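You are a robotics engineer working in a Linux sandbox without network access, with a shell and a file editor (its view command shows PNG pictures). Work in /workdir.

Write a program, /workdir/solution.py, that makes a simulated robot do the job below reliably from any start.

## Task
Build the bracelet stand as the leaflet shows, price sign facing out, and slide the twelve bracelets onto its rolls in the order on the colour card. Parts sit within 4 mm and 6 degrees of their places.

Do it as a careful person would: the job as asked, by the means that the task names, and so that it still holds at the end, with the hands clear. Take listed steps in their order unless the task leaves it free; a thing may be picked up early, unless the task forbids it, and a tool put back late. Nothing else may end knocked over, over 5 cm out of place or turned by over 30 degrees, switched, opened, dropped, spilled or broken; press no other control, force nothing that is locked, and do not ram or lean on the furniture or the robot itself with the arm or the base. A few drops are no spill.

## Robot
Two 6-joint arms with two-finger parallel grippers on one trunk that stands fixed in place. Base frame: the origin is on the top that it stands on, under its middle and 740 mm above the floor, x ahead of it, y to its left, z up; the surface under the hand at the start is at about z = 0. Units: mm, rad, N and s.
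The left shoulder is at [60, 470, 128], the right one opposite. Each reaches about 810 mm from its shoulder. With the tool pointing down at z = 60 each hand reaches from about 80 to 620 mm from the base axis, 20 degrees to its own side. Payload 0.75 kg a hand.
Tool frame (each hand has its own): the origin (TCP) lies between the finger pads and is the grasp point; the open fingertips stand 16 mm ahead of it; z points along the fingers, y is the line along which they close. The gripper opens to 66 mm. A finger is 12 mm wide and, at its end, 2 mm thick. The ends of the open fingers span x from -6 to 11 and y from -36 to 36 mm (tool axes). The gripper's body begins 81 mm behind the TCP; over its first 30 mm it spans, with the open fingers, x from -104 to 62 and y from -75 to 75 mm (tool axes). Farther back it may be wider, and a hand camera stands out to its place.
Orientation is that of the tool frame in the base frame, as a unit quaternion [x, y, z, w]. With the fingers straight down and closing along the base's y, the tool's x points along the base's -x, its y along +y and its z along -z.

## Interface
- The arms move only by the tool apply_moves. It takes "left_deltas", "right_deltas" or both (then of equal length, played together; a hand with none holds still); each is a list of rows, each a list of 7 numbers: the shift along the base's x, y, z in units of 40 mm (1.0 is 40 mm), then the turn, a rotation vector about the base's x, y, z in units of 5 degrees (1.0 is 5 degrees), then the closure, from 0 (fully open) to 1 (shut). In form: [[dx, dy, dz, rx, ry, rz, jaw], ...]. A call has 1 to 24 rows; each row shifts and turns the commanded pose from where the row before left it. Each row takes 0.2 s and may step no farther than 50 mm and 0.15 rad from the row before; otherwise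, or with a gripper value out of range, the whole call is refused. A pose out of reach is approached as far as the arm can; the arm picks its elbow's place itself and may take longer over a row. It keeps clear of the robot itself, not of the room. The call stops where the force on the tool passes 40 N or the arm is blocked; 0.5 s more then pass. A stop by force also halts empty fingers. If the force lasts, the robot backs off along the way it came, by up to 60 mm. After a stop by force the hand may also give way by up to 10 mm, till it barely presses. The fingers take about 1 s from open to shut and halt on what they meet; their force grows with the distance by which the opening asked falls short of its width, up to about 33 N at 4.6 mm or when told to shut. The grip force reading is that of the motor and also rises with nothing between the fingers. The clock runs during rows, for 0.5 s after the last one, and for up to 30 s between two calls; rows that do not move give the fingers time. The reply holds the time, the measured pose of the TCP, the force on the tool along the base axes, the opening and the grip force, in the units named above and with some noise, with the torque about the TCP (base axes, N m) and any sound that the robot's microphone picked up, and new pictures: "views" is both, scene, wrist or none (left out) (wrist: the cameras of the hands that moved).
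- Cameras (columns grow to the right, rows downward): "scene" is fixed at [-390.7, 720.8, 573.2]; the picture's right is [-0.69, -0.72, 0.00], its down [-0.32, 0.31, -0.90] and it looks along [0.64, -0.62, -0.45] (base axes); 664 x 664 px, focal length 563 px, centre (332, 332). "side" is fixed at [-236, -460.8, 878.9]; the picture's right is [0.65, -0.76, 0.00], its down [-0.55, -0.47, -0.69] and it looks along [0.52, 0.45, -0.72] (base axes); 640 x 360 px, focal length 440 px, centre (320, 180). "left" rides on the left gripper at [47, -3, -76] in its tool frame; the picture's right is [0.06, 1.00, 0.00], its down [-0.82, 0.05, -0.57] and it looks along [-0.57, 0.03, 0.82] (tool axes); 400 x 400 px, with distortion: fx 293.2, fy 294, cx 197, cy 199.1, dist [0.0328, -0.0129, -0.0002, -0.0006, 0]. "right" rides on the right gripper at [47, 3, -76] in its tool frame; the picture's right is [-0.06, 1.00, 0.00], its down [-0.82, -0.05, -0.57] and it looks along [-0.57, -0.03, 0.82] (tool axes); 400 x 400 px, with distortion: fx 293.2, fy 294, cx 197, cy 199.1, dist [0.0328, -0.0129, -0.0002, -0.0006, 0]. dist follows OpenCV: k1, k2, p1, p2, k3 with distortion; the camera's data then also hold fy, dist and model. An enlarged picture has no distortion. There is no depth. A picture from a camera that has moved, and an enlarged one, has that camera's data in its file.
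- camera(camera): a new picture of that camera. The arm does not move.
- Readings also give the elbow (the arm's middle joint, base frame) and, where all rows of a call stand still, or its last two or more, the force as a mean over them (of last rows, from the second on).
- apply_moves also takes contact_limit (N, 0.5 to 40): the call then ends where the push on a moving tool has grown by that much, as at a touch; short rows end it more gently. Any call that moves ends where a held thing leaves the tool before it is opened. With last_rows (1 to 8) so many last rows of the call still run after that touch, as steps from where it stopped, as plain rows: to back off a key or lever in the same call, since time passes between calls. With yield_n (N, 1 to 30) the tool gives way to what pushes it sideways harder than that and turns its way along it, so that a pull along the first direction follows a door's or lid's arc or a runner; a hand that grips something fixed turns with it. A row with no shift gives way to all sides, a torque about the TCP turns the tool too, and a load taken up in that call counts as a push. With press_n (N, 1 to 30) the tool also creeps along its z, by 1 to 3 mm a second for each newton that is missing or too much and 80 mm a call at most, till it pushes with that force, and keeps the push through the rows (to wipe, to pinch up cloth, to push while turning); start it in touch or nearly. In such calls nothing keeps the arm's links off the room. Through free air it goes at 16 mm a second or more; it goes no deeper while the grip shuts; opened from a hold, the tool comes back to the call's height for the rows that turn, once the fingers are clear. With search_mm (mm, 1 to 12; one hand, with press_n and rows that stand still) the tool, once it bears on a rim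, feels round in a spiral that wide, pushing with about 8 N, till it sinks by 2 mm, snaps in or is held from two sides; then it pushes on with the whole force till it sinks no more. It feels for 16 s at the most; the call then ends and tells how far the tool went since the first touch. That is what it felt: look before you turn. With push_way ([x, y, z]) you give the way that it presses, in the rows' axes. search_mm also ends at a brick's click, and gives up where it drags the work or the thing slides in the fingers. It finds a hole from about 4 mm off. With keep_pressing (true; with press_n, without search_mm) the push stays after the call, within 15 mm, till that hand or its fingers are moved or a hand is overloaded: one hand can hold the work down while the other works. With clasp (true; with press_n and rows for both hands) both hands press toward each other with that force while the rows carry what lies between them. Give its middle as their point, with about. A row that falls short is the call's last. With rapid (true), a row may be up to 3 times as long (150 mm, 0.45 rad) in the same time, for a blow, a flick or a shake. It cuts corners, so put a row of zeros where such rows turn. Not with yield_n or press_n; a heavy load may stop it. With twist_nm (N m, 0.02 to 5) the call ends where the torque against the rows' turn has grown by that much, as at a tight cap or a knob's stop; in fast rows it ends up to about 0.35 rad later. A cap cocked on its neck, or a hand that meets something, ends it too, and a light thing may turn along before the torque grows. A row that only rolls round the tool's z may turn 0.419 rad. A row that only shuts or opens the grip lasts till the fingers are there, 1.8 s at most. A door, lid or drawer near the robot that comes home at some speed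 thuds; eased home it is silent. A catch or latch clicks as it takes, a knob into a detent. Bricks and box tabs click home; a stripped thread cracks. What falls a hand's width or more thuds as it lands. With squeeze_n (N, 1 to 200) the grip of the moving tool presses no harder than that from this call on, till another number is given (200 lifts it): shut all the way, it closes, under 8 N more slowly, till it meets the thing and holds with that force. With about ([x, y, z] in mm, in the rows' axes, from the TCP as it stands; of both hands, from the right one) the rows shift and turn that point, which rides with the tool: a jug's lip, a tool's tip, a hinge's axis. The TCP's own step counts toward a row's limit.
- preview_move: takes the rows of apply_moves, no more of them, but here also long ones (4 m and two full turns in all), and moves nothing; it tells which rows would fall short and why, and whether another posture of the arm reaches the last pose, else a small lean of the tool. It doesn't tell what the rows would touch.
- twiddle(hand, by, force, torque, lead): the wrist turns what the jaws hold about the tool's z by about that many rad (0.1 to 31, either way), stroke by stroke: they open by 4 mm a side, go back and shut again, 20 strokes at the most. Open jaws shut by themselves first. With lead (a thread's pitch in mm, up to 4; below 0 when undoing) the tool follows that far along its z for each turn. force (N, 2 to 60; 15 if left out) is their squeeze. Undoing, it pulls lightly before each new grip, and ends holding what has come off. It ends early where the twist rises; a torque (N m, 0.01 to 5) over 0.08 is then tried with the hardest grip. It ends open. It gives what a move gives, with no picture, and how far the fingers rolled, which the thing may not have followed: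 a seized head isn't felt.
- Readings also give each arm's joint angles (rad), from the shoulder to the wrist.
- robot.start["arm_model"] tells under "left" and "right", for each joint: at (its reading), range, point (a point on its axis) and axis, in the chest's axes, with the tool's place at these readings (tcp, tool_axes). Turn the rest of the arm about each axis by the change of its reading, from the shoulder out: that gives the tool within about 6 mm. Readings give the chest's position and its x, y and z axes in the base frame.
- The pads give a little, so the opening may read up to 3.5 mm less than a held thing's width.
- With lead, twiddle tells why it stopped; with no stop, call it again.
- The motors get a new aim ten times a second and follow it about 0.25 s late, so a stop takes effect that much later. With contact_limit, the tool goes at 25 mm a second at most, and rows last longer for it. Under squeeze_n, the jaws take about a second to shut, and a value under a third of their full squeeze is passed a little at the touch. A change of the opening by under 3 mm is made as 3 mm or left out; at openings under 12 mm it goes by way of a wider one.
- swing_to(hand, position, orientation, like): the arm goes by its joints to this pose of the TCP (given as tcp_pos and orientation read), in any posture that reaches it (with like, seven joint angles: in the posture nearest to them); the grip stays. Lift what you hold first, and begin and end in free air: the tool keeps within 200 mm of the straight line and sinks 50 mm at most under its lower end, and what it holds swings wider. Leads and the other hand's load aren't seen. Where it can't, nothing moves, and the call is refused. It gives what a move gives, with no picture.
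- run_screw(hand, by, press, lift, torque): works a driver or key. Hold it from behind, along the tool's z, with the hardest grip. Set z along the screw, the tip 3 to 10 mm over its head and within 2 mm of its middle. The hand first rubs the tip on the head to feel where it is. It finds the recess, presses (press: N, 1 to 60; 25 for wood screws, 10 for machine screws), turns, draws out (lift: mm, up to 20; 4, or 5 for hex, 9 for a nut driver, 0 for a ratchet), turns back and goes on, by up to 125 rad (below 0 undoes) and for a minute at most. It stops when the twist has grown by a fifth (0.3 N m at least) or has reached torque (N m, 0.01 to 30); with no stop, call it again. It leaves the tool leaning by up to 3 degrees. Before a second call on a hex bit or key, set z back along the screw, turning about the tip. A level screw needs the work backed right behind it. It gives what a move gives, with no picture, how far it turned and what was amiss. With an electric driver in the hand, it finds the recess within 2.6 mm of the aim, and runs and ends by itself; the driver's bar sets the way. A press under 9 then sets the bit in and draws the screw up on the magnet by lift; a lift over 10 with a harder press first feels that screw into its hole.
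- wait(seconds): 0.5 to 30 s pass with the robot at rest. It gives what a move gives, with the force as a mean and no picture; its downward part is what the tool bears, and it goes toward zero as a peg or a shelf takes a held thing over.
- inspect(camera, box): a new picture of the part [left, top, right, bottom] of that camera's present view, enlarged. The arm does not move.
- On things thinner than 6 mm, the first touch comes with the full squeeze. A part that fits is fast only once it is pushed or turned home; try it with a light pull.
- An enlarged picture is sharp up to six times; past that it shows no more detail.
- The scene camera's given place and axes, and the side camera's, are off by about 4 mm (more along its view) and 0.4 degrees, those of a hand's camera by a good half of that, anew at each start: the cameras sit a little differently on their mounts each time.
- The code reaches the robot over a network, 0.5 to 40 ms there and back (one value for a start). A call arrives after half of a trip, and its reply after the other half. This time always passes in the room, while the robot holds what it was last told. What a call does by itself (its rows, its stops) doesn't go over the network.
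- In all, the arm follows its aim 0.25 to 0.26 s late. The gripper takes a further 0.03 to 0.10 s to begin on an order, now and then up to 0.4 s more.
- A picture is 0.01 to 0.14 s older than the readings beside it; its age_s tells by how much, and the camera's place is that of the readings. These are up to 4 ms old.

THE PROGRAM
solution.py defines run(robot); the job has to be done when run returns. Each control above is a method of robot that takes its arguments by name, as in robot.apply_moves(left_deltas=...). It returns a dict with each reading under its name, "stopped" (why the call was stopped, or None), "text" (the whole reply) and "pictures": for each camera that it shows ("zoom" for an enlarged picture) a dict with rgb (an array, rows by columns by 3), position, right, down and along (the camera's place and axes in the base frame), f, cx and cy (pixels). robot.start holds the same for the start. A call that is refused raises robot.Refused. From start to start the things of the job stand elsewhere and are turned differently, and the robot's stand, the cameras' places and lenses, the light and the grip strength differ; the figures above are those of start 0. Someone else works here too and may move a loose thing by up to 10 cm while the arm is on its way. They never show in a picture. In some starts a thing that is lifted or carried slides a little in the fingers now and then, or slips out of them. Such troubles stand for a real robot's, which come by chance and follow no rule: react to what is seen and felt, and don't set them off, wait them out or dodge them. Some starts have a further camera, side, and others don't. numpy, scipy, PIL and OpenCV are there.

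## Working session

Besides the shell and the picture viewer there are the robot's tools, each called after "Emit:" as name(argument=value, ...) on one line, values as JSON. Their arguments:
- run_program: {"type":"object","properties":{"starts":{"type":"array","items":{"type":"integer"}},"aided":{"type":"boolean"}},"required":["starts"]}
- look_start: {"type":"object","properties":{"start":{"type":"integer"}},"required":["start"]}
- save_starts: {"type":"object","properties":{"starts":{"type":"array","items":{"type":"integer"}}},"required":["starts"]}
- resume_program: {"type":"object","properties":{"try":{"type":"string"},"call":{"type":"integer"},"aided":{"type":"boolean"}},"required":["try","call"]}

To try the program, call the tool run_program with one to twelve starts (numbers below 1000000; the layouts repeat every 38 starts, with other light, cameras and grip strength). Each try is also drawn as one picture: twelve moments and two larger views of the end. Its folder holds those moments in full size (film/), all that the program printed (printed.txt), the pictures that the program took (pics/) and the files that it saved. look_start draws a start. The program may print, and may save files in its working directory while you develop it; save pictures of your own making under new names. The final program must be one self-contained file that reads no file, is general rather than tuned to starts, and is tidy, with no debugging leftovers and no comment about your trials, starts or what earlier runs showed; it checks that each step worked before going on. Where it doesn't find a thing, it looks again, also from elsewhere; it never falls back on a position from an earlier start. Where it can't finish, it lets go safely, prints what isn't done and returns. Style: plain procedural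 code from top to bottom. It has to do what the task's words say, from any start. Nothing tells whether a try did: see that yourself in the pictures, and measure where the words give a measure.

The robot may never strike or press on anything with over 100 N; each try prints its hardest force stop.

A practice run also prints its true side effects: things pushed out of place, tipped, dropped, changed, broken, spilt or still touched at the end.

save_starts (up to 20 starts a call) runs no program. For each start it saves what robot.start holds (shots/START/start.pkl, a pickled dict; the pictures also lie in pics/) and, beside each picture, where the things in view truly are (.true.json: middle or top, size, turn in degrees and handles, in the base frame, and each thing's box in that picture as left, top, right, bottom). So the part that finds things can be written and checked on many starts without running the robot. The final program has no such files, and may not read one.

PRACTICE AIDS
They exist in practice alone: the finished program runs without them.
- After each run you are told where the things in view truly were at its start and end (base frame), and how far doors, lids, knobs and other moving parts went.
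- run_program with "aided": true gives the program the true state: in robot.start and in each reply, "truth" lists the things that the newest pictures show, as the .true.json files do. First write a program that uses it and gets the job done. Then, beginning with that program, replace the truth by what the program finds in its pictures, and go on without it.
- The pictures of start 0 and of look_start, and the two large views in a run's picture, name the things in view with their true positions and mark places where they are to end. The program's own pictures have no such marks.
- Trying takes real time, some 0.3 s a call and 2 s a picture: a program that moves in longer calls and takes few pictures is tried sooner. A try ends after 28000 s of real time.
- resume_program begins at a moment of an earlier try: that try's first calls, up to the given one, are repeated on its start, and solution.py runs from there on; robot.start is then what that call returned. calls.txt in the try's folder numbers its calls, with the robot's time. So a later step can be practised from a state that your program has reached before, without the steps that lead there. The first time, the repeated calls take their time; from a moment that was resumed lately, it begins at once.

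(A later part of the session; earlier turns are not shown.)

```bash
cd /workdir; cat src/g_survey.py src/h_grasp.py src/i_watch.py
```

```text
# ---------------------------------------------------------------- getting to know the table

# Bearing toward the middle, distance out, pitch and height of the views over the table.
SURVEYS = ([(68, 250, 72, 350), (48, 170, 72, 350), (20, 170, 72, 350), (-12, 170, 72, 350),
            (-3, 340, 62, 350), (22, 340, 62, 350), (45, 340, 62, 350)],
           [(58, 330, 76, 340), (85, 230, 72, 350), (35, 140, 78, 330), (0, 140, 78, 330), (-22, 170, 72, 350),
            (8, 410, 70, 350), (34, 410, 70, 350)])
STOCK = ([('card', None), ('leaflet', None), ('full holder', None)] + [('roll', None), ('rack', None)] * 2
         + [('bracelet', colour) for colour in COLOURS] * 2 + [('sign', None)])


def survey(views):
    """Pictures of the table from both hands, high above everything on it."""
    pictures = []
    for hand in HANDS if len(THINGS) > 3 else ():
        go_home(hand)
        set_jaw(hand, 66)
    for view in views:
        play({hand: leg(hand, joints(hand), survey_joints(hand, *view)) for hand in HANDS})
        pictures += [look(hand) for hand in HANDS]
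    play({hand: leg(hand, joints(hand), HOME[hand]) for hand in HANDS})
    return pictures


def base_views(hand, centre, count):
    """Pictures of the base from postures that differ as much as they can."""
    postures, pictures = viewpoints(hand, centre, (290, 380), (45, 60, 75, 88))[0], []
    chosen = [HOME[hand]]
    for _ in range(min(count, len(postures))):
        chosen.append(postures[cdist(postures, chosen, 'seuclidean', V=[0.3, 0.5, 0.5, 1, 0.5, 3]).min(1).argmax()])
    for q in sorted(chosen[1:], key=lambda q: q[5]):
        if route(hand, q) is not None:
            travel(hand, q)
            pictures.append(look(hand))
    go_home(hand)
    return pictures


def get_bearings():
    """Calibrates cameras and arms, and finds the base. Gives the pictures taken."""
    add_thing('trunk', LYING)
    for hand in HANDS:
        add_thing('foot', frame(SHOULDER[hand] * (1, 1, 0) + 10 * Z) @ LYING)
    play({hand: leg(hand, joints(hand), joints(hand) + (0, -0.2, 0.05, 0, 0, 0)) for hand in HANDS})
    pictures = survey(SURVEYS[0])
    for hand in HANDS:
        own = [picture for picture in pictures if picture['hand'] == hand]
        measure_table_tint(hand, own)
        calibrate_mount(hand, own[:4])
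    for picture in pictures:
        picture['pose'] = forward(picture['hand'], picture['joints']) @ CAMERA_MOUNT[picture['hand']]
        picture['free'] = free_pixels(picture)
    pose = calibrate_joints(pictures)
    LIMITS.update(floor=175, wall=620)
    for hand in HANDS:
        pictures += base_views(hand, pose[:3, 3], 6)
    LIMITS.update(floor=0, wall=WALL)
    add_thing('base', calibrate_joints(pictures))
    return pictures


def take_stock(pictures):
    """Finds the things on the table, and looks again from elsewhere for those that it misses."""
    missing = list(STOCK)
    for views in ((), SURVEYS[1], SURVEYS[0]):
        pictures += survey(views)
        for kind, colour in list(missing):
            pose = find_leaflet(pictures) if kind == 'leaflet' else find(kind, pictures, colour)
            LOG('found', kind, colour, None if pose is None else pose[:3, 3].round())
            if pose is not None:
                missing.remove((kind, colour))
                for part, place in IN_HOLDER.items() if kind == 'full holder' else [(kind, (0, 0, 0))]:
                    add_thing(part, pose @ frame(place), colour)
        if all(kind == 'rack' for kind, _ in missing):
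            return
    print('Not found:', ', '.join(name_of({'kind': kind, 'colour': colour}) for kind, colour in missing))


# ---------------------------------------------------------------- choosing a grasp

STAND_OFF = 60
LIFT = 45 * Z


def grasp(point, closing, pointing, tilt, depth, width, dislike=0.0):
    """A way to hold a thing: the tool's pose in the thing's frame, tilted about the line of closing."""
    pose = frame(point)
    pose[:3, :3] = np.c_[np.cross(closing, pointing), closing, pointing]
    return {'pose': pose @ turn(Y, tilt * DEG) @ frame((-2.5, 0, -depth)), 'width': width, 'dislike': dislike}


def post_grasps(heights):
    return [grasp(height * Z, Y, -Z, tilt, 4, 22, abs(abs(tilt) - 35) / 40 + rank * 0.3)
            for rank, height in enumerate(heights) for tilt in (0, 20, -20, 35, -35, 50, -50, 65, -65, 80, -80)]


GRASPS = {
    'short post': post_grasps((5, 18)),
    'tall post': post_grasps((5, 30, 55)),
    'roll': [grasp(2 * Z, Y, -Z, tilt, 4, 42, abs(tilt) / 45) for tilt in range(-45, 46, 15)]
    + [grasp(x * X, (0, np.cos(spin), np.sin(spin)), (0, np.sin(spin), -np.cos(spin)), tilt, 8, 36, 2 + abs(tilt) / 200)
       for x in (-30, 30) for tilt in (-45, -25, 0, 25, 45) for spin in np.arange(16) * 22.5 * DEG],
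    'bracelet': [grasp(3.5 * np.cos(tilt * DEG) * X, Y, -X, tilt, 9, 56, abs(abs(tilt) - 25) / 45 + (0 < tilt < 50) * 1.5)
                 for tilt in range(-90, 91, 15)]
    + [grasp(4 * X + 26.5 * Y, Y, -X, tilt, 10, 3, 4) for tilt in (-40, -20, 0, 20, 40)],
    'sign': [grasp(14 * Z, side * X, -Z, tilt, 11, 60, abs(tilt) / 90) for side in (-1, 1) for tilt in range(-60, 61, 10)]
    + [grasp(12 * Z, side * Y, -Z, tilt, 8, 16, 1) for side in (-1, 1) for tilt in (-45, -20, 0, 20, 45)],
}
# The turns after which a thing looks and fits as before.
QUARTERS = turn(Z, np.arange(4) * 90 * DEG)
SPINS = turn(X, np.arange(24) * 15 * DEG)
SYMMETRY = {'short post': QUARTERS, 'tall post': QUARTERS, 'roll': QUARTERS[::2], 'sign': QUARTERS[:1],
            'bracelet': np.concatenate([SPINS, QUARTERS[2] @ SPINS])}


def opening_for(width):
    return min(66, width + 20)


def padded_balls(opening):
    """The gripper's balls, grown by how far each strays when the hand is tilted to right what it holds."""
    balls = hand_balls(opening)
    balls[:, 3] += 0.06 * (norm(balls[:, :3], axis=1) - 40).clip(0)
    return balls


def effort(hand, tools, width, carry, things):
    """How awkward it is to grip or let go at tool poses; the load comes or goes along carry."""
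    cost = np.full(len(tools), np.inf)
    shares = np.array([0, 0.25, 0.6, 1])[:, None, None]
    empty, loaded = (inverse(hand, ways) for ways in (tools @ frame(-STAND_OFF * shares * Z), frame(shares * carry) @ tools))
    both = np.concatenate([empty, loaded])
    room = joint_room(both).min(0)
    able = (room > 0) & (np.ptp(both, axis=0).max(1) < 1.3)
    if able.any():
        clear = np.minimum(*[clearance(hand, q[:, able].reshape(-1, 6), padded_balls(opening), things, False).reshape(4, -1).min(0)
                             for q, opening in ((empty, opening_for(width)), (loaded, width + 4))])
        q = empty[0, able]
        cost[able] = (np.where(clear > 0.5, 4 / (clear.clip(0.5) + 1), np.inf) + 5 * (0.45 - room[able]).clip(0)
                      + 0.15 * np.abs(q[:, 3]) + 0.1 * np.abs(q[:, 5]))
    return cost


def fits(kind, option):
    """Whether nothing but the pads touches a thing that is held in this way."""
    balls = hand_balls(option['width'] + 4)
    return (distance_to({'kind': kind, 'pose': inv(option['pose'])}, balls[:, :3]) > balls[:, 3]).all()


def best_grasp(hand, thing, lift, place, carry):
    """The cheapest way for a hand to take a thing and bring it to a place: its cost and the grasp."""
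    turns, best = SYMMETRY[thing['kind']], (np.inf, None)
    others = all_but(thing, held_by(hand))
    for option in sorted(GRASPS[thing['kind']], key=lambda option: option['dislike']):
        if option['dislike'] > best[0] or not fits(thing['kind'], option):
            continue
        taking = effort(hand, thing['pose'] @ turns @ option['pose'], option['width'], lift, others)
        cost = option['dislike'] + taking.min()
        if cost < best[0]:
            cost += effort(hand, place @ turns @ option['pose'], option['width'], carry, others).min()
        if cost < best[0]:
            best = cost, dict(option, pose=turns[taking.argmin()] @ option['pose'])
    return best


# ---------------------------------------------------------------- keeping track of things

ON_TABLE = (10, 10, 1, 0.5, 0.5, 5)
LEAST_PAINT = {'holder': 0, 'sign': 0.25}
# What tells a thing's sides apart: the turns that leave its outline as it is, points on its mark and beside
# it, the way they face, and how much brighter the mark is.
MARKS = {'sign': (np.array([np.eye(4), *turn(np.eye(3), np.pi)]), [(x, -8, 12) for x in range(-20, 21, 4)],
                  [(x, -8, -10) for x in range(-20, 21, 4)], -Y, 1),
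         'roll': (turn(X, np.arange(4) * 90 * DEG), [(x, y, -21) for x in (-4, 0, 4) for y in (-4, 0, 4)],
                  [(x, y, -21) for x in (-4, 0, 4) for y in (-14, 14)], -Z, -1)}


def the(kind):
    return next(thing for thing in THINGS if thing['kind'] == kind)


def name_of(thing):
    return ' '.join(filter(None, (thing['colour'], thing['kind'])))


def points_in(thing):
    spots = paint_spots(thing['kind'], thing['colour'])
    return apply(thing['pose'], np.vstack([cloud for name, cloud in spots.items() if name != 'bare']))


def set_pose(thing, pose):
    for part in THINGS:
        if part['on'] is thing or part['fitted'] and thing['kind'] == 'base':
            part['pose'] = pose @ inv(thing['pose']) @ part['pose']
    thing['pose'] = pose
    if thing['hand']:
        thing['grip'] = inv(tool_pose(thing['hand'])) @ pose


def refit(thing, pictures, spread, guesses=None):
    """Corrects a thing's pose if the pictures show its edges and its paint near it, or near one of the guesses."""
    best, others = (0.6, None, None), all_but(thing)
    for guess in [thing['pose']] if guesses is None else guesses:
        motion, share, doubt = align([dict(thing, pose=guess)], pictures, spread, others)
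        points, values = points_in(dict(thing, pose=motion @ guess)), [0]
        for picture in pictures:
            own = np.max([paint(picture, name) for name in paints_of(thing)], 0)
            values += list(pixel_values(own, project(picture, points)[0])[in_sight(picture, points, others)])
        LOG('   refit', name_of(thing), difference(guess, motion @ guess) / np.repeat([1, DEG], 3), 'share %.2f paint %.2f doubt %.2f' % (share, np.mean(values), doubt))
        if share > best[0] and np.mean(values) >= LEAST_PAINT.get(thing['kind'], 0.45) * (1 if share < 0.8 else 0.4):
            best = share, motion @ guess, doubt
    if best[1] is not None:
        set_pose(thing, best[1])
        thing['doubt'] = best[2]
    return best[1] is not None


def steady(picture, things):
    """The picture with its camera's pose corrected so that it shows the things where they are known to be."""
    for reach in (5, 12):
        motion, share, doubt = align(things, [picture], (reach, reach, reach, 1.5, 1.5, reach / 3), all_but(*things))
        LOG('   camera', difference(things[0]['pose'], motion @ things[0]['pose']) / np.repeat([1, DEG], 3), 'share %.2f doubt %.2f' % (share, doubt))
        if share > 0.65:
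            return dict(picture, pose=inv(motion) @ picture['pose'], doubt=doubt)
    SHOW(picture, 'unsteady')
    things[0]['lost'] = True
    raise Setback('the %s is not where it was' % name_of(things[0]))


def orient(thing, pictures):
    """Turns a thing's pose so that its mark is on the side that shows it. Tells whether no other side could have it."""
    turns, mark, beside, facing, brighter = MARKS[thing['kind']]
    votes = np.zeros(len(turns))
    for k, pose in enumerate(thing['pose'] @ turns):
        for picture in pictures:
            points = [apply(pose, cloud) for cloud in (mark, beside)]
            seen = [in_sight(picture, cloud, all_but(thing)) for cloud in points]
            if unit(picture['pose'][:3, 3] - pose[:3, 3]) @ pose[:3, :3] @ facing > 0.25 and min(map(np.mean, seen)) > 0.4:
                light = [np.median(pixel_values(picture['rgb'][..., 1], project(picture, cloud[shown])[0])) + 5
                         for cloud, shown in zip(points, seen)]
                votes[k] += np.clip(brighter * np.log(light[0] / light[1]) - 0.35, -0.35, 0.35)
    LOG('   orient', votes)
    set_pose(thing, thing['pose'] @ turns[np.argmax(votes + 0.01 * (thing['pose'] @ turns)[:, 2, 2])])
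    return votes.max() > 0 or (votes < 0).sum() > 1


def view_things(hand, groups, distances, pitches, unlike=()):
    """Takes a hand's camera to where it sees most of each group of points; a group comes with the thing it lies in."""
    target = np.mean([points.mean(0) for points, _ in groups], 0)
    q, cameras = viewpoints(hand, target, distances, pitches)
    cost = 0.06 * norm((q - joints(hand)) * (2, 2, 2, 1, 1, 0.7), axis=1) + norm(cameras[:, :3, 3] - target, axis=1) / 1500
    for picture in unlike:
        alike = unit(cameras[:, :3, 3] - target) @ unit(picture['pose'][:3, 3] - target)
        cost += np.interp(alike, (0.3, 0.8, 0.95), (0, 0.75, 3))
    view, ranked = view_from(hand, np.eye(4)), []
    for k in np.argsort(cost)[:150]:
        if len(ranked) < 4 or cost[k] < sorted(ranked)[3][0]:
            seen = [in_sight(dict(view, pose=cameras[k]), points, all_but(thing)).mean() for points, thing in groups]
            ranked.append((cost[k] + 1.5 * (1 - min(seen)) + 0.5 * (1 - np.mean(seen)), k))
    for _, k in sorted(ranked)[:4]:
        path = route(hand, q[k])
        if path is not None:
            return follow(hand, path)
    raise Setback('the %s hand finds no place to look from' % hand)


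def free_hand(point):
    """The empty hand that is nearer to a point; the other one makes room."""
    hand = min(HANDS, key=lambda hand: norm(SHOULDER[hand] - point) + 1000 * (held_by(hand) is not None))
    go_home(other(hand))
    return hand


def search(thing, guesses=()):
    """Finds a thing that has moved: at the guessed poses, around where it was, or anywhere on the table."""
    print('Looking for the', name_of(thing))
    around, pictures = thing['pose'][:3, 3] * (1, 1, 0) + RANDOM.normal(0, 45, (40, 3)) * (1, 1, 0) + 35 * Z, []
    hand = free_hand(around.mean(0))
    for attempt in range(5):
        if attempt < 3:
            view_things(hand, [(around, thing)], (300, 360), (50, 65, 80), pictures)
            pictures.append(look(hand))
        else:
            pictures += survey(SURVEYS[attempt - 3])
        SHOW(pictures[-1], 'search')
        if len(guesses) and attempt < 2 and refit(thing, pictures[-1:], (5, 5, 5, 2, 2, 4), guesses):
            break
        if thing['kind'] == 'base':
            poses = [picture['pose'] @ picture['base'][0] for picture in pictures[-14:] if sight_base(picture)[1] > 0.05]
            pose = on_table(place_of(poses[0]), RESTS['base'][0]) if poses else None
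        else:
            pose = find(thing['kind'], pictures, thing['colour'], all_but(thing))
        if pose is not None:
            set_pose(thing, pose)
            break
    else:
        raise Setback('the %s is nowhere to be seen' % name_of(thing))
    thing['lost'] = False


def locate(thing, hand):
    """Looks afresh at a loose thing and at what lies around it."""
    go_home(other(hand))
    pictures = []
    for _ in range(3):
        view_things(hand, [(points_in(thing), thing)], (230, 290), (40, 55) if pictures else (55, 70, 82), pictures)
        picture = look(hand)
        pictures.append(picture)
        for near in all_but(thing) if len(pictures) == 1 else ():
            if near['kind'] in LOOSE and not near['fitted'] and distance_to(near, thing['pose'][None, :3, 3]) < 120:
                if in_sight(picture, points_in(near), all_but(near)).mean() > 0.6 and not refit(near, [picture], ON_TABLE):
                    pose = find(near['kind'], [picture], near['colour'], all_but(near))
                    near['pose'] = near['pose'] if pose is None else pose
        if not refit(thing, [picture], ON_TABLE):
            SHOW(picture, 'missed')
            thing['lost'] = True
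            raise Setback('the %s is not where it was' % name_of(thing))
        SHOW(picture, 'locate')
        if thing['kind'] not in MARKS or orient(thing, [picture]):
            return


def measure(hand, things):
    """Measures things on or over the base from two sides or more. Tells whether the pictures show them all."""
    base, pictures = the('base'), []
    groups = [(points_in(thing), thing) for thing in things]
    groups.append((apply(base['pose'], RANDOM.uniform(-1, 1, (30, 3)) * (70, 105, 0) + 16 * Z), None))
    while len(pictures) < 4:
        view_things(hand, groups, (220, 280, 360), (20, 32, 45, 58), pictures)
        pictures.append(steady(look(hand, np.vstack([points for points, _ in groups])), [base]))
        shown = len(pictures) > 1 and all([refit(thing, pictures, (2, 2, 3, 1.5, 1.5, 3) if thing['hand'] is None
                                                 else (6, 6, 6, 5, 5, 4)) for thing in things])
        if shown and things[-1]['doubt'] < 0.5:
            break
    go_home(hand)
    if shown and things[-1]['kind'] in MARKS:
        orient(things[-1], pictures)
    SHOW(pictures[0], 'measure')
    SHOW(pictures[-1], 'measure')
    return shown
```

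```bash
cd /workdir; cat src/j_handle.py src/k_build.py
```

```text
# ---------------------------------------------------------------- taking and letting go

SQUEEZE = {'bracelet': 14}
# Where a hand that is in among things has to go, in a straight line, before it can travel.
WAY_OUT = {}
# Room on the table that the base is going to need.
KEEP_FREE = []


def tool_for(thing, pose):
    """The pose of the tool at which the thing that it holds has a given pose."""
    return pose @ inv(thing['grip'])


def take(hand, thing, option, lift):
    """Looks at a thing from close by, grips it and lifts it."""
    go_home(other(hand))
    set_jaw(hand, opening_for(option['width']))
    travel(hand, inverse(hand, thing['pose'] @ option['pose'] @ frame(-STAND_OFF * Z)))
    picture, known = look(hand), thing['pose']
    shown = refit(thing, [picture], (4, 4, 3, 1, 1, 3))
    SHOW(picture, 'take')
    seen, thing['pose'] = thing['pose'], known
    if not shown:
        raise Setback('the %s is not where it was' % name_of(thing))
    goal = seen @ option['pose']
    WAY_OUT[hand] = goal @ frame(-STAND_OFF * Z)
    move(hand, goal @ frame(-STAND_OFF / 2 * Z))
    if gap(hand) - option['width'] < 9:
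        settle(hand, goal @ frame(-20 * Z), goal[:3, 2], 1.5)
    move(hand, goal @ frame(-5 * Z), speed=10)
    if norm(difference(tool_pose(hand), goal)[:3]) > 11:
        raise Setback('the fingers met something beside the %s' % name_of(thing))
    move(hand, goal, speed=5)
    LOG('   at grasp', difference(tool_pose(hand), goal)[:3], 'dislike', option['dislike'])
    set_jaw(hand, 0, squeeze_n=SQUEEZE.get(thing['kind'], 200))
    LOG('   gripped', gap(hand), READINGS[hand + '_gripper_force'])
    if not max(option['width'] - 6, 0.5) < gap(hand) < option['width'] + 2.5:
        set_jaw(hand, opening_for(option['width']))
        raise Setback('the fingers did not close on the %s as they should' % name_of(thing))
    thing.update(hand=hand, fitted=False, on=None, width=gap(hand), grip=inv(tool_pose(hand)) @ seen)
    WAY_OUT[hand] = frame(lift) @ tool_pose(hand)
    leave(hand)


def leave(hand):
    if hand in WAY_OUT:
        move(hand, WAY_OUT.pop(hand), speed=12)


def let_go(thing):
    hand = thing['hand']
    thing.update(hand=None, lost=True)
    set_jaw(hand, opening_for(thing['width']))
    WAY_OUT[hand] = tool_pose(hand) @ frame(-STAND_OFF * Z)
    leave(hand)


def recover():
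    """Gets the hands out from among the things, and notes what they have lost."""
    for hand in HANDS:
        for action in (lambda: play({hand: []}, rest=4), lambda: leave(hand)):
            thing = held_by(hand)
            try:
                action()
            except Setback:
                pass
            if thing and gap(hand) < max(thing['width'] - 8, 0.5):
                print('The', name_of(thing), 'has slipped out.')
                thing.update(hand=None, lost=True)


def best_plan(things, lift, place, carry):
    """Cost, hand, thing and grasp for bringing one of the things to a place; each hand prefers its own side."""
    plans = []
    for hand in HANDS:
        for thing in things:
            cost, option = best_grasp(hand, thing, lift, place, carry)
            plans.append((min(cost, 99) + norm(thing['pose'][:3, 3] - SHOULDER[hand]) / 100, hand, thing, option))
    return min(plans, key=lambda plan: plan[0])


def free_spots(thing):
    """Poses on the table, clear of all else, where a thing could be put down; the handier ones first."""
    places = RANDOM.uniform((110, -400, -np.pi), (520, 400, np.pi), (2500, 3))
    rests = PUT_DOWN[thing['kind']]
    poses = on_table(places, rests[RANDOM.integers(len(rests), size=len(places))])
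    points = apply(poses, np.vstack([corners_of(*part[:3]) for part in PARTS[thing['kind']]]))
    room = np.min([distance_to(near, points * (1, 1, 0) + 10 * Z).min(1) for near in all_but(thing) + KEEP_FREE], 0)
    order = np.argsort(0.5 * np.abs(places[:, 1]) + 0.3 * norm(places[:, :2] - thing['pose'][:2, 3], axis=1) - 4 * room.clip(max=45))
    return poses[order][room[order] > 18]


def put_down(thing, spot):
    """Lowers a held thing until the table bears it."""
    hand = thing['hand']
    spot = easiest(thing, spot, LIFT)
    WAY_OUT.pop(hand, None)
    travel(hand, inverse(hand, tool_for(thing, frame(LIFT) @ spot)))
    WAY_OUT[hand] = tool_pose(hand)
    for height in (20, 10, *range(7, -12, -2)):
        move(hand, tool_for(thing, frame(height * Z) @ spot), speed=8)
        if height < 10 and thing['pose'][2, 3] - spot[2, 3] - height > 2.5:
            break
    let_go(thing)
    thing.update(pose=spot, lost=False)


def easiest(thing, place, carry):
    """Of the poses in which a held thing fills a place, the one that suits the arm best."""
    ways = place @ SYMMETRY[thing['kind']]
    costs = effort(thing['hand'], tool_for(thing, ways), thing['width'], carry, all_but(thing))
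    return ways[costs.argmin()] if costs.min() < np.inf else None


def shift(thing, lift, *destination):
    """Puts a thing down at a free spot; with a place and a way out, where a hand can take it as that needs."""
    print('Moving the', name_of(thing), 'to a handier spot.')
    home, hand = thing['pose'], thing['hand']
    for spot in free_spots(thing)[:120]:
        plan = None if hand else best_plan([thing], lift, spot, LIFT)
        if easiest(thing, spot, LIFT) is not None if hand else plan[3]:
            thing['pose'] = spot
            usable = not destination or best_plan([thing], LIFT, *destination)[3]
            thing['pose'] = home
            if usable:
                if not hand:
                    take(plan[1], thing, plan[3], lift)
                if easiest(thing, spot, LIFT) is not None:
                    return put_down(thing, spot)
                raise Setback('the %s lies badly in the hand' % name_of(thing))
    raise Setback('the %s is out of reach' % name_of(thing))


def persist(step, task, complaint):
    """Repeats a step of a task until it tells that the task is done, and starts afresh after each setback."""
    for _ in range(24):
        try:
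            if the('base')['lost']:
                search(the('base'))
            if step(task):
                return
        except Setback as setback:
            print('Trying again:', setback)
            recover()
    raise Setback(complaint)


# ---------------------------------------------------------------- fitting the parts

DEPTH = 20
TENON = 17
PEGS = {'short post': np.array([11, 11, 51]), 'tall post': np.array([11, 11, 88.5]), 'sign': np.array([30, 8, 22.5])}
SOCKETS = {'short post': -35, 'tall post': 65, 'sign': -85}
CORNERS = np.array([(1, 1), (1, -1), (-1, 1), (-1, -1)])
# Along a roll: the bracelets' places from left to right, where one is held before it goes on, and just after.
STATIONS = (-72, -50, -28, 28, 50, 72)
ENTRY = 122
ROLL_END = 78
HANG = BORE - 18
SKEW_ALLOWED = 1.6 * DEG
TURN_ALLOWED = {'short post': 5, 'tall post': 5, 'sign': 5, 'roll': 2.5, 'bracelet': 4}


def place_for(job):
    """Where a job's part belongs, and the way from there out into the open."""
    base = the('base')['pose']
    if job['kind'] in PEGS:
        return base @ frame((0, SOCKETS[job['kind']], 15 - DEPTH + PEGS[job['kind']][2])), LIFT
    seat = job['on']['part']
    if job['kind'] == 'roll':
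        top = apply(seat['pose'], [(PEGS[seat['kind']][2] - TENON + 21) * Z])[0]
        return frame(top - base[:3, 3]) @ base, LIFT
    centre = seat['pose'][:3, 3] + job['station'] * base[:3, 0]
    return frame(centre - base[:3, 3]) @ base, (np.sign(job['station']) * ENTRY - job['station']) * base[:3, 0]


def misplacement(thing, job):
    """By how many mm and degrees a thing is off its place."""
    place, _ = place_for(job)
    if thing['kind'] == 'bracelet':
        offset = apply(inv(place), [thing['pose'][:3, 3] + HANG * Z])[0]
        return norm(offset * (1, 1, 0.3)), np.arccos(min(1, abs(thing['pose'][:3, 0] @ place[:3, 0]))) / DEG
    steps = difference(place @ SYMMETRY[thing['kind']], thing['pose'])
    return norm(steps[0, :3]), norm(steps[:, 3:], axis=1).min() / DEG


def lower(thing, goal, slack, speed=3):
    """Moves a held thing to a pose, and checks that nothing holds it up."""
    move(thing['hand'], tool_for(thing, goal), speed=speed)
    LOG('   lower', difference(goal, thing['pose']) / np.repeat([1, DEG], 3), READINGS[thing['hand'] + '_ft_force'])
    if thing['pose'][2, 3] - goal[2, 3] > slack:
        ease(thing['hand'])
        raise Setback('the %s does not go in' % name_of(thing))


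def cocked(place, half, corner, share, inward, height):
    """The pose of a peg that leans, by a share, so that one corner of its foot leads; that corner is
    a height above its place and moved inward from it."""
    lean = np.arctan(2 / half[:2]) * corner * share
    tip = np.r_[corner, -1] * half
    return place @ frame(tip + np.r_[-inward * corner, height], (-lean[1], lean[0], 0)) @ frame(-tip)


def set_peg(thing, job):
    """Dips one corner of a post or the sign into its socket, slides it into the socket's corner and rights it."""
    hand, half, place = thing['hand'], PEGS[thing['kind']], easiest(thing, *place_for(job))
    leaning = tool_for(thing, np.array([cocked(place, half, corner, 1, 0, DEPTH) for corner in CORNERS]))
    corner = CORNERS[(effort(hand, leaning, thing['width'], 25 * Z, all_but(thing)).clip(max=99) - joint_room(inverse(hand, leaning))).argmin()]
    travel(hand, inverse(hand, tool_for(thing, cocked(place, half, corner, 1, 3.5, DEPTH + 22))))
    for _ in range(3):
        before = thing['pose']
        if not measure(other(hand), [thing]):
            raise Setback('the %s does not show in the hand' % name_of(thing))
        if norm(difference(before, thing['pose'])[3:]) > 60 * DEG:
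            raise Setback('the %s is the wrong way round' % name_of(thing))
        change = difference(before, thing['pose'])
        move(hand, tool_for(thing, cocked(place, half, corner, 1, 3.5, DEPTH + 11)), speed=6)
        if norm(change[3:]) < 8 * DEG:
            break
    WAY_OUT[hand] = frame(15 * Z) @ tool_pose(hand)
    settle(hand, tool_for(thing, cocked(place, half, corner, 1, 3.5, DEPTH + 3)), -Z, 1.5)
    for stage in ((1, 3.5, DEPTH - 6), (1, -4, DEPTH - 7), (0.2, -3, DEPTH - 9), (0, 0, DEPTH - 12)):
        move(hand, tool_for(thing, cocked(place, half, corner, *stage)), speed=2.5, in_touch=True)
        LOG('   dip', difference(cocked(place, half, corner, *stage), thing['pose']) / np.repeat([1, DEG], 3), READINGS[hand + '_ft_force'])
    if thing['pose'][2, 3] - place[2, 3] > DEPTH - 3.5:
        raise Setback('the %s does not go in' % name_of(thing))
    WAY_OUT[hand] = tool_for(thing, frame(LIFT) @ place)
    for height, slack in ((6, 7), (1, 6)):
        lower(thing, frame(height * Z) @ place, slack)
    let_go(thing)
    thing['pose'] = place
    return measure(hand, [thing])


def set_roll(roll, job):
    """Lowers a roll onto the tenon of its post."""
    hand, post = roll['hand'], job['on']['part']
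    travel(hand, inverse(hand, tool_for(roll, frame((TENON + 22) * Z) @ easiest(roll, *place_for(job)))))
    for _ in range(3):
        before = roll['pose']
        if not measure(other(hand), [post, roll]):
            raise Setback('the roll and its post do not show')
        place = easiest(roll, *place_for(job))
        if place is None or norm(difference(place, roll['pose'])[3:]) > 60 * DEG:
            raise Setback('the roll is the wrong way round')
        change = difference(before, roll['pose'])
        move(hand, tool_for(roll, frame((TENON + 11) * Z) @ place), speed=6)
        if norm(change[3:]) < 8 * DEG:
            break
    WAY_OUT[hand] = tool_for(roll, frame(LIFT) @ place)
    settle(hand, tool_for(roll, frame((TENON + 5) * Z) @ place), -Z, 1.2)
    for height, slack in ((TENON, 12), (TENON - 4, 9), (TENON - 8, 6.5), (4, 7), (0.5, 6)):
        lower(roll, frame(height * Z) @ place, slack)
    let_go(roll)
    roll['pose'] = place
    return measure(hand, [post, roll])


def skew(roll):
    """The angle by which a roll's heading differs from the base's."""
    return (place_of(roll['pose'])[2] - place_of(the('base')['pose'])[2] + np.pi / 2) % np.pi - np.pi / 2


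def thread(ring, job):
    """Slides a bracelet along its roll without touching it, and hangs it at its place."""
    hand, roll, station = ring['hand'], job['on']['part'], abs(job['station'])
    stand = [roll, the('base')] + [thing for thing in THINGS if thing['fitted'] and thing['kind'] in PEGS]
    place, carry = place_for(job)
    place, outward = easiest(ring, place, carry), unit(carry)

    def on_roll(along, height=0):
        swing = motion_about(roll['pose'][:3, 3], np.r_[np.zeros(5), skew(roll)])
        return swing @ frame((along - station) * outward + height * Z) @ place

    def slide(along, speed, slack):
        move(hand, tool_for(ring, on_roll(along)), speed=speed)
        LOG('   slid', along, difference(on_roll(along), ring['pose'])[:3])
        if norm(difference(on_roll(along), ring['pose'])[:3]) > slack:
            raise Setback('the %s does not go onto the roll' % name_of(ring))

    def sight(spread=(5, 5, 5, 5, 5, 5)):
        picture = steady(look(hand), stand)
        hidden = in_sight(picture, points_in(ring), all_but(ring)).mean() < 0.15
        if not (hidden or refit(ring, [picture], spread)):
            SHOW(picture, 'no bracelet')
            raise Setback('the %s is not where it should be' % name_of(ring))
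        SHOW(picture, 'bracelet')
        return not hidden and picture['doubt'] < 0.8

    def check_roll():
        roll['lost'] = not measure(other(hand), [roll])
        LOG('   skew', skew(roll) / DEG)
        if roll['lost']:
            raise Setback('the roll does not show on its post')

    travel(hand, inverse(hand, tool_for(ring, on_roll(ENTRY))))
    if job['tries'] > 1 or job['station'] == STATIONS[-1]:
        check_roll()
    for _ in range(4):
        sight()
        miss = difference(ring['pose'], on_roll(ENTRY))
        slide(ENTRY - 10, 8, 10)
        if norm(miss[3:]) < 10 * DEG:
            break
    WAY_OUT[hand] = tool_for(ring, on_roll(ENTRY))
    slide(ENTRY - 30, 5, 6.5)
    slide(ROLL_END, 6, 6.5)
    sight()
    for _ in range(3):
        if abs(skew(roll)) > SKEW_ALLOWED:
            aside = -np.sign(skew(roll)) * HANG * np.cross(Z, outward)
            for _ in range(2):
                move(hand, tool_for(ring, frame((ROLL_END - station) * outward + aside) @ place), speed=2)
            move(hand, tool_for(ring, frame(-0.8 * aside) @ ring['pose']), speed=3)
            check_roll()
            WAY_OUT[hand] = tool_for(ring, on_roll(ENTRY))
            sight()
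    if station < max(STATIONS):
        slide(station + 10, 8, 7)
        sight()
    for _ in range(5):
        move(hand, tool_for(ring, on_roll(station, 3 - HANG)), speed=3)
        LOG('   hung', difference(on_roll(station), ring['pose'])[:3])
        if abs(difference(on_roll(station), ring['pose'])[:3] @ outward) < 0.8:
            break
    let_go(ring)
    ring.update(pose=on_roll(station, -HANG), on=roll)
    return sight((2, 2, 2, 3, 3, 3))


def landings(thing, job):
    """Where on the stand a part may have come to rest."""
    place, carry = place_for(job)
    if distance_to(thing, place[None, :3, 3]) > norm(carry) + 40:
        return []
    if thing['kind'] == 'bracelet':
        return [frame(unit(carry) * step - HANG * Z) @ place for step in np.arange(0, 92 - abs(job['station']), 8)]
    return [place]


def fetch(job):
    """Takes the job's part, or the handier of two alike, so that it can be brought to its place."""
    place, carry = place_for(job)
    parts = [thing for thing in THINGS if (thing['kind'], thing['colour']) == (job['kind'], job['colour']) and not thing['fitted']]
    _, hand, thing, _ = best_plan([job['part']] if 'part' in job else parts, LIFT, place, carry)
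    job['part'] = thing
    on_stand = misplacement(thing, job)[0] < norm(carry) - 20
    if not on_stand:
        locate(thing, hand)
    lift = carry + HANG * Z if on_stand else LIFT
    _, hand, _, option = best_plan([thing], lift, place, carry)
    if option is None:
        return shift(thing, lift, place, carry)
    take(hand, thing, option, lift)


def advance(job):
    """Does what comes next for a job. Tells whether the pictures show its part in its place."""
    thing = job.get('part')
    if thing and thing['lost']:
        search(thing, landings(thing, job))
        if misplacement(thing, job)[0] < 15:
            thing['lost'] = True
            thing['lost'] = not measure(free_hand(thing['pose'][:3, 3]), [thing])
            if thing['lost']:
                return False
    if not (thing and thing['hand']):
        if thing:
            off, turned = misplacement(thing, job)
            leeway = 0.3 * np.clip(job['tries'] - 1, 0, 4)
            LOG('   off by %.1f mm %.1f deg' % (off, turned))
            thing['fitted'] = off < 2.5 + leeway and turned < TURN_ALLOWED[thing['kind']] + leeway
            if thing['fitted']:
                return True
        fetch(job)
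    elif easiest(thing, *place_for(job)) is None or job['tries'] >= job['regripped'] + 3:
        job['regripped'] = job['tries']
        shift(thing, LIFT, *place_for(job))
    else:
        job['tries'] += 1
        thing['lost'] = not {'roll': set_roll, 'bracelet': thread}.get(job['kind'], set_peg)(thing, job)
    return False


def plan_jobs(colours):
    """The steps of the leaflet. The bracelets go on from the middle outward, on each side in turn."""
    jobs = []
    for level, kind in enumerate(('short post', 'tall post')):
        post = {'kind': kind}
        roll = {'kind': 'roll', 'on': post}
        jobs += [post, roll] + [{'kind': 'bracelet', 'colour': colours[6 * level + k], 'on': roll, 'station': STATIONS[k]}
                                for k in (2, 3, 1, 4, 0, 5)]
    jobs.append({'kind': 'sign'})
    for job in jobs:
        job.update(colour=job.get('colour'), tries=0, regripped=0)
    return jobs
```

```bash
cd /workdir; cat src/l_room.py src/m_main.py; cat tmp/hooks.py tmp/build.py tmp/sum.sh tmp/ed.py
```

```text
# ---------------------------------------------------------------- bringing the base within reach

# The base is too heavy to lift; it is drawn along by a wall between one of its openings and its edge.
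# For each wall: its middle, the way outward and its thickness.
WALLS = ([((0, 90.9, 12), Y, 28.2), ((0, -99.4, 12), -Y, 11.2)]
         + [((side * 40.9, y, 12), side * X, 58.2) for side in (-1, 1) for y in (-35, 65)])
FOOTPRINT = np.array([(x, y, -5) for x in np.linspace(-70, 70, 9) for y in np.linspace(-105, 105, 13)
                      if abs(x) == 70 or abs(y) == 105])
FRICTION_RADIUS = 100
HANDY_PLACE = np.array([350, 0])
AWKWARD = 3.2


def awkwardness(pose):
    """The effort of the hardest step, were the stand built with its base at a pose."""
    base, worst = the('base'), 0
    home, base['pose'] = base['pose'], pose
    things = [thing for thing in THINGS if thing['kind'] not in PUT_DOWN or thing['kind'] == 'tall post']
    for job in plan_jobs(COLOURS * 2):
        place, carry = place_for(job)
        things = [thing for thing in things if thing['kind'] != job['kind'] or 'hand' not in thing]
        if abs(job.get('station', 0)) < 30:
            costs = []
            for width in {option['width'] for option in GRASPS[job['kind']] if option['dislike'] < 2.5}:
                options = [option for option in GRASPS[job['kind']] if option['width'] == width and
                           (option['pose'][2, 2] < -0.6 or job['kind'] != 'roll') and fits(job['kind'], option)]
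                tools = (place @ SYMMETRY[job['kind']])[:, None] @ np.array([option['pose'] for option in options])
                costs += [(effort(hand, tools.reshape(-1, 4, 4), width, carry, things).reshape(tools.shape[:2])
                           + [option['dislike'] for option in options]).min() for hand in HANDS]
            worst = max(worst, min(*costs, 20))
        job['part'] = {'kind': job['kind'], 'pose': place}
        things.append(job['part'])
    base['pose'] = home
    return worst


def remoteness(poses):
    """A rough measure of how far the base is from lying handy, with its front where a wrist can get to."""
    front = apply(poses, [-175 * Y])[..., 0, :2]
    reach = np.min([norm(front - SHOULDER[hand][:2], axis=-1) for hand in HANDS], 0)
    return norm(poses[..., :2, 3] - HANDY_PLACE, axis=-1) / 100 + (reach - 520).clip(0) / 30


def tow_paths(point, outward, count):
    """Poses of the base while a point of it is drawn along random lines with one bend, and the rest trails behind."""
    poses = [np.tile(the('base')['pose'], (count, 1, 1))]
    angles, bends = np.cumsum(RANDOM.normal(0, (0.7, 1), (count, 2)), 1), RANDOM.integers(4, 24, count)
    for row in range(18):
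        ways = 20 * (poses[0] @ turn(Z, np.where(2 * row < bends, *angles.T)))[:, :3, :3] @ outward
        pins = apply(poses[-1], [point])[:, 0]
        levers = pins - poses[-1][:, :3, 3]
        swings = np.cross(levers, ways) * Z / ((levers ** 2).sum(1, keepdims=True) + FRICTION_RADIUS ** 2)
        poses.append(motion_about(pins, np.c_[ways, swings]) @ poses[-1])
    return np.stack(poses, 1)


def brushes(paths, thing):
    """For each pose of the paths, whether the base has come too close to a thing by then."""
    room = distance_to(thing, apply(paths, FOOTPRINT)).min(-1)
    return np.minimum.accumulate(room, -1) < np.minimum(18 if thing['kind'] in PUT_DOWN else 12, room[..., :1] - 2)


def tow_grasp(poses, point, outward, width):
    """Cost, hand and grasp for holding a wall of the base along a path."""
    things = [thing for thing in all_but(the('base')) if not brushes(poses, thing)[-1]]
    options = [grasp(point, side * outward, -Z, tilt, 10, width, abs(tilt) / 60) for side in (-1, 1) for tilt in range(-40, 41, 10)]
    return min(((effort(hand, poses @ option['pose'], width, 0 * Z, things).max() + option['dislike'], hand, option)
                for hand in HANDS for option in options), key=lambda way: way[0])


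def plan_tow():
    """The best way to draw the base to where the stand is easier to build, or None if it is as well left."""
    base, candidates = the('base'), []
    awkward = awkwardness(base['pose'])
    LOG('awkward', awkward)
    if awkward < AWKWARD:
        return None
    for wall in WALLS:
        if tow_grasp(base['pose'][None], *wall)[0] < np.inf:
            paths = tow_paths(*wall[:2], 400)
            trouble = 0.5 + 0.03 * np.arange(paths.shape[1])
            for thing in all_but(base):
                trouble = trouble + brushes(paths, thing) * (0.15 if thing['kind'] in ('bracelet', 'roll', 'sign') else 99)
            rough = trouble + remoteness(paths)
            candidates += [(rough[k, end], trouble[k, end], paths[k, :end + 1], wall) for k, end in enumerate(rough.argmin(1))]
    best, tried = (awkward + 0.3 * remoteness(base['pose']), None), [base['pose']]
    for _, trouble, poses, wall in sorted(candidates, key=lambda candidate: candidate[0]):
        if len(tried) < 40 and norm(difference(np.array(tried), poses[-1]) * np.repeat([1, 120], 3), axis=1).min() > 18:
            tried.append(poses[-1])
            cost, hand, option = tow_grasp(poses, *wall)
            cost = trouble + 0.2 * cost + 0.3 * remoteness(poses[-1])
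            if cost < best[0] - 1:
                cost += awkwardness(poses[-1])
                LOG('  tow', wall[0], place_of(poses[-1]) * (1, 1, 1 / DEG), hand, trouble, 'cost', cost)
                best = min(best, (cost, (hand, option, poses)), key=lambda plan: plan[0])
    return best[1]


def tow(hand, option, poses):
    base = the('base')
    try:
        take(hand, base, option, 0 * Z)
        move(hand, *tool_for(base, poses[1:] @ inv(poses[0]) @ base['pose']), speed=7, in_touch=True)
        LOG('   towed', place_of(base['pose']) * (1, 1, 1 / DEG), place_of(poses[-1]) * (1, 1, 1 / DEG), READINGS[hand + '_ft_force'], gap(hand))
        ease(hand)
    finally:
        base['lost'] = True
        if base['hand']:
            let_go(base)


def make_room(task):
    """Does what comes next to bring the base within easy reach. Tells whether it can stay where it is."""
    for thing in THINGS:
        if thing['lost']:
            search(thing)
    if not KEEP_FREE:
        task['plan'] = plan_tow() if task['tows'] < 4 else None
        if task['plan'] is None:
            return True
        KEEP_FREE.extend({'kind': 'base', 'pose': pose} for pose in task['plan'][2])
    held = [thing for thing in THINGS if thing['hand']]
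    blocking = held or [thing for thing in THINGS if thing['kind'] in PUT_DOWN and brushes(task['plan'][2], thing)[-1]]
    if blocking:
        if not held:
            locate(blocking[0], free_hand(blocking[0]['pose'][:3, 3]))
        shift(blocking[0], LIFT)
    else:
        KEEP_FREE.clear()
        task['tows'] += 1
        tow(*task['plan'])
    return False


# ---------------------------------------------------------------- the job

def read_card():
    """The bracelets' colours from left to right, for the lower roll and then the upper one."""
    card, pictures, votes = the('card'), [], np.zeros((len(CARD_BARS), len(COLOURS)))
    spots = np.array(CARD_BARS)[:, None] + RANDOM.uniform(-1, 1, (20, 3)) * (4, 0, 10) - 1.5 * Y
    hand = free_hand(card['pose'][:3, 3])
    for _ in range(5):
        view_things(hand, [(apply(card['pose'], spots.reshape(-1, 3)), None)], (300, 360), (35, 50), pictures)
        pictures.append(look(hand))
        if not refit(card, pictures[-1:], (10, 10, 3, 1, 1, 4)):
            pose = find('card', pictures[-1:], known=all_but(card))
            if pose is None:
                continue
            card['pose'] = pose
        SHOW(pictures[-1], 'card')
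        for vote, points in zip(votes, apply(card['pose'], spots)):
            pixels = project(pictures[-1], points[in_sight(pictures[-1], points, all_but(card))])[0]
            vote += [pixel_values(paint(pictures[-1], colour), pixels).sum() / len(points) for colour in COLOURS]
        colours, ranked = [COLOURS[k] for k in votes.argmax(1)], np.sort(votes)
        LOG('card', colours, ranked[:, -1], ranked[:, -2])
        if sorted(colours) == sorted(COLOURS * 2) and (ranked[:, -1] > 2 * ranked[:, -2] + 0.3).all():
            return colours
    raise Setback('the colour card cannot be read')


def stand_clear():
    """Puts down what the hands still hold, and takes them away from the work."""
    recover()
    for hand in HANDS:
        for spot in free_spots(held_by(hand))[:40] if held_by(hand) else ():
            try:
                if held_by(hand) and easiest(held_by(hand), spot, LIFT) is not None:
                    put_down(held_by(hand), spot)
            except Setback:
                recover()
        try:
            go_home(hand)
        except Setback as setback:
            print('Not done:', setback)


def run(robot):
    global ROBOT
    ROBOT = robot
    READINGS.update({name: value for name, value in robot.start.items() if name.startswith(HANDS)})
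    jobs = []
    try:
        take_stock(get_bearings())
        jobs = plan_jobs(read_card())
        dump('s%d.pkl' % _N[0], jobs)
        persist(make_room, {'tows': 0}, 'the base could not be brought within reach')
        dump('s%d.pkl' % _N[0], jobs)
        for job in jobs:
            LOG('==', name_of(job), job.get('station', ''))
            persist(advance, job, 'the %s could not be fitted' % name_of(job))
            dump('s%d.pkl' % _N[0], jobs)
        print('The stand is built.')
    except Setback as setback:
        undone = [name_of(job) for job in jobs if not job.get('part', {}).get('fitted')]
        print('Stopped: %s. Not done: %s.' % (setback, ', '.join(undone) or 'the whole job'))
    stand_clear()


import sys, builtins, pickle, time, traceback, os
np.set_printoptions(precision=2, suppress=True, linewidth=170)
_OUT = open('out.txt', 'w'); _N = [0, 0]; _T0 = time.time(); TRUTH = {}; _KEEP = []
def LOG(*a): builtins.print('[%d]' % _N[0], *a, file=_OUT, flush=True)
def SHOW(pic, tag, things=None):
    im = pic['rgb'][..., ::-1].clip(0, 255).astype(np.uint8).copy(); eye = pic['pose'][:3, 3]
    for t in (THINGS if things is None else things):
        if t['kind'] in ('trunk', 'foot'): continue
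        P, W = edge_points(t, eye, max(.5, 5 * norm(t['pose'][:3, 3] - eye) / pic['f'])); s = in_sight(pic, P, THINGS)
        for u in project(pic, P[s])[0]: cv2.circle(im, tuple(np.int32(u * 16)), 8, (0, 255, 0), -1, cv2.LINE_AA, 4)
    _N[1] += 1; cv2.imwrite('v%03d_%s.jpg' % (_N[1], tag.replace(' ', '_')), im, [cv2.IMWRITE_JPEG_QUALITY, 88]); LOG('   view', _N[1], tag)
def print(*a): LOG('PRINT', *a)
_call = call
def call(control, **a):
    r = _call(control, **a); _N[0] += 1
    if r.get('truth'): TRUTH['now'] = r['truth']
    if 'out of reach' in r['text'] or 'heard' in r['text'] or 'sound' in r['text']:
        LOG('TEXT', [l for l in r['text'].split('\n') if 'out of reach' in l or 'heard' in l or 'sound' in l])
    return r
def truth(name, near=None):
    c = [t for t in TRUTH.get('now', []) if name in t['name']]
    if near is not None: c = sorted(c, key=lambda t: norm(np.array(t['centre']) - near))[:1]
    return [(t['centre'], t['yaw'], t.get('tilt')) for t in c]
def dump(name='state.pkl', jobs=None):
    pickle.dump(dict(JOBS=jobs, THINGS=THINGS, JOINT_ERROR=JOINT_ERROR, CAMERA_MOUNT=CAMERA_MOUNT, TABLE_TINT=TABLE_TINT, JAW=JAW, AIM=AIM, READINGS=READINGS, N=_N[0]), open(name, 'wb'))
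_run = run
def run(robot):
    try: _run(robot)
    except Exception: LOG(traceback.format_exc()); builtins.print(traceback.format_exc()[-600:])
    dump(); LOG('real time', round(time.time() - _T0), 'cpu', round(time.process_time()))
def restore(path):
    S = pickle.load(open(path, 'rb'))
    THINGS[:] = S['THINGS']; _N[0] = S['N']
    for t in THINGS: t.setdefault('lost', False)
    for k, v in S.items():
        if k not in ('THINGS', 'N', 'READINGS', 'JOBS'): globals()[k].update(v)
    return S.get('JOBS')
def begin(robot, path=None):
    global ROBOT
    ROBOT = robot; READINGS.update({k: v for k, v in robot.start.items() if k.startswith(HANDS)})
    if path: return restore(path)
def kind_of(kind): return [t for t in THINGS if t['kind'] == kind]
_align = align; _REC = []; _PIC = {}
def align(things, pictures, spread, others=None):
    res = _align(things, pictures, spread, others)
    if sys._getframe(1).f_code.co_name in ('refit', 'steady'):
        for p in pictures:
            if id(p['rgb']) not in _PIC: _PIC[id(p['rgb'])] = p['rgb'], p['rgb'].clip(0, 255).round().astype(np.uint8)
        _REC.append(dict(N=_N[0], things=[dict(t) for t in things], others=[dict(t) for t in others], spread=spread, res=res, tint=dict(TABLE_TINT),
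                         pictures=[dict(p, rgb=_PIC[id(p['rgb'])][1], paints={}) for p in pictures]))
    return res
_run2 = run
def run(robot):
    _run2(robot); pickle.dump(_REC, open('aligns.pkl', 'wb'))
_call3 = call; _MOT = []
def call(control, **a):
    before = {h: read_joints(h) for h in HANDS}
    r = _call3(control, **a)
    _MOT.append(dict(N=_N[0], control=control, args=a, before=before, after={h: read_joints(h) for h in HANDS}, clock=r.get('clock'), stopped=r.get('stopped'), short='out of reach' in r['text'],
                     held={h: held_by(h) and held_by(h)['kind'] for h in HANDS}, force={h: READINGS[h + '_ft_force'] for h in HANDS}, who=[f.name for f in traceback.extract_stack()[-5:-1]]))
    return r
_run3 = run
def run(robot):
    _run3(robot); pickle.dump(_MOT, open('motion.pkl', 'wb'))
"""build.py [final | test file]: assemble solution.py"""
import sys,glob,re
s=''.join(open(f).read() for f in sorted(glob.glob('/workdir/src/*.py')))
if len(sys.argv)>1 and sys.argv[1]=='final':
    s=''.join(l for l in s.splitlines(True) if not re.match(r'\s*(LOG|SHOW|dump)\(',l))
else:
    if len(sys.argv)>1: s+='\n\n'+open(sys.argv[1]).read()
    s+=open('/workdir/tmp/hooks.py').read()
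compile(s,'solution.py','exec'); open('/workdir/solution.py','w').write(s); print(len(s.splitlines()),'lines')
#!/bin/bash
# one-line-per-event summary of runs given by number prefix
for n in "$@"; do for d in /workdir/runs/${n}*; do echo "#### $d"; 
grep -E "==|PRINT|off by|stopped|real time|TEXT|Trace|Error|skew|awkward|towed" $d/out.txt | awk '
/==/{sub(/^\[/,""); n=$1; sub(/\]/,"",n); $1="";$2=""; gsub(/bracelet/,""); gsub(/ +/," "); printf "%s%s%s:", (open?"| ":""), n, $0; open=1; next}
/off by/{printf " %s/%s ", $4, $6; open=1; next}
/skew/{printf " skew%.1f ", $3; open=1; next}
{if(open)print ""; open=0; sub(/PRINT /,""); print "    " substr($0,1,140)}' | uniq -f1 -c | sed 's/^ *1 //' | head -${N:-40}; done; done
def sub(f,a,b,n=1):
    f='/workdir/src/'+[x for x in __import__('os').listdir('/workdir/src') if x.startswith(f+'_')][0]
    s=open(f).read(); assert s.count(a)>=1,(f,a); assert n==0 or s.count(a)==1,('ambiguous',f,a); open(f,'w').write(s.replace(a,b))
def between(f,a,b,new):
    f='/workdir/src/'+[x for x in __import__('os').listdir('/workdir/src') if x.startswith(f+'_')][0]
    s=open(f).read(); i=s.index(a); j=s.index(b,i) if b else len(s); open(f,'w').write(s[:i]+new+s[j:])
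```

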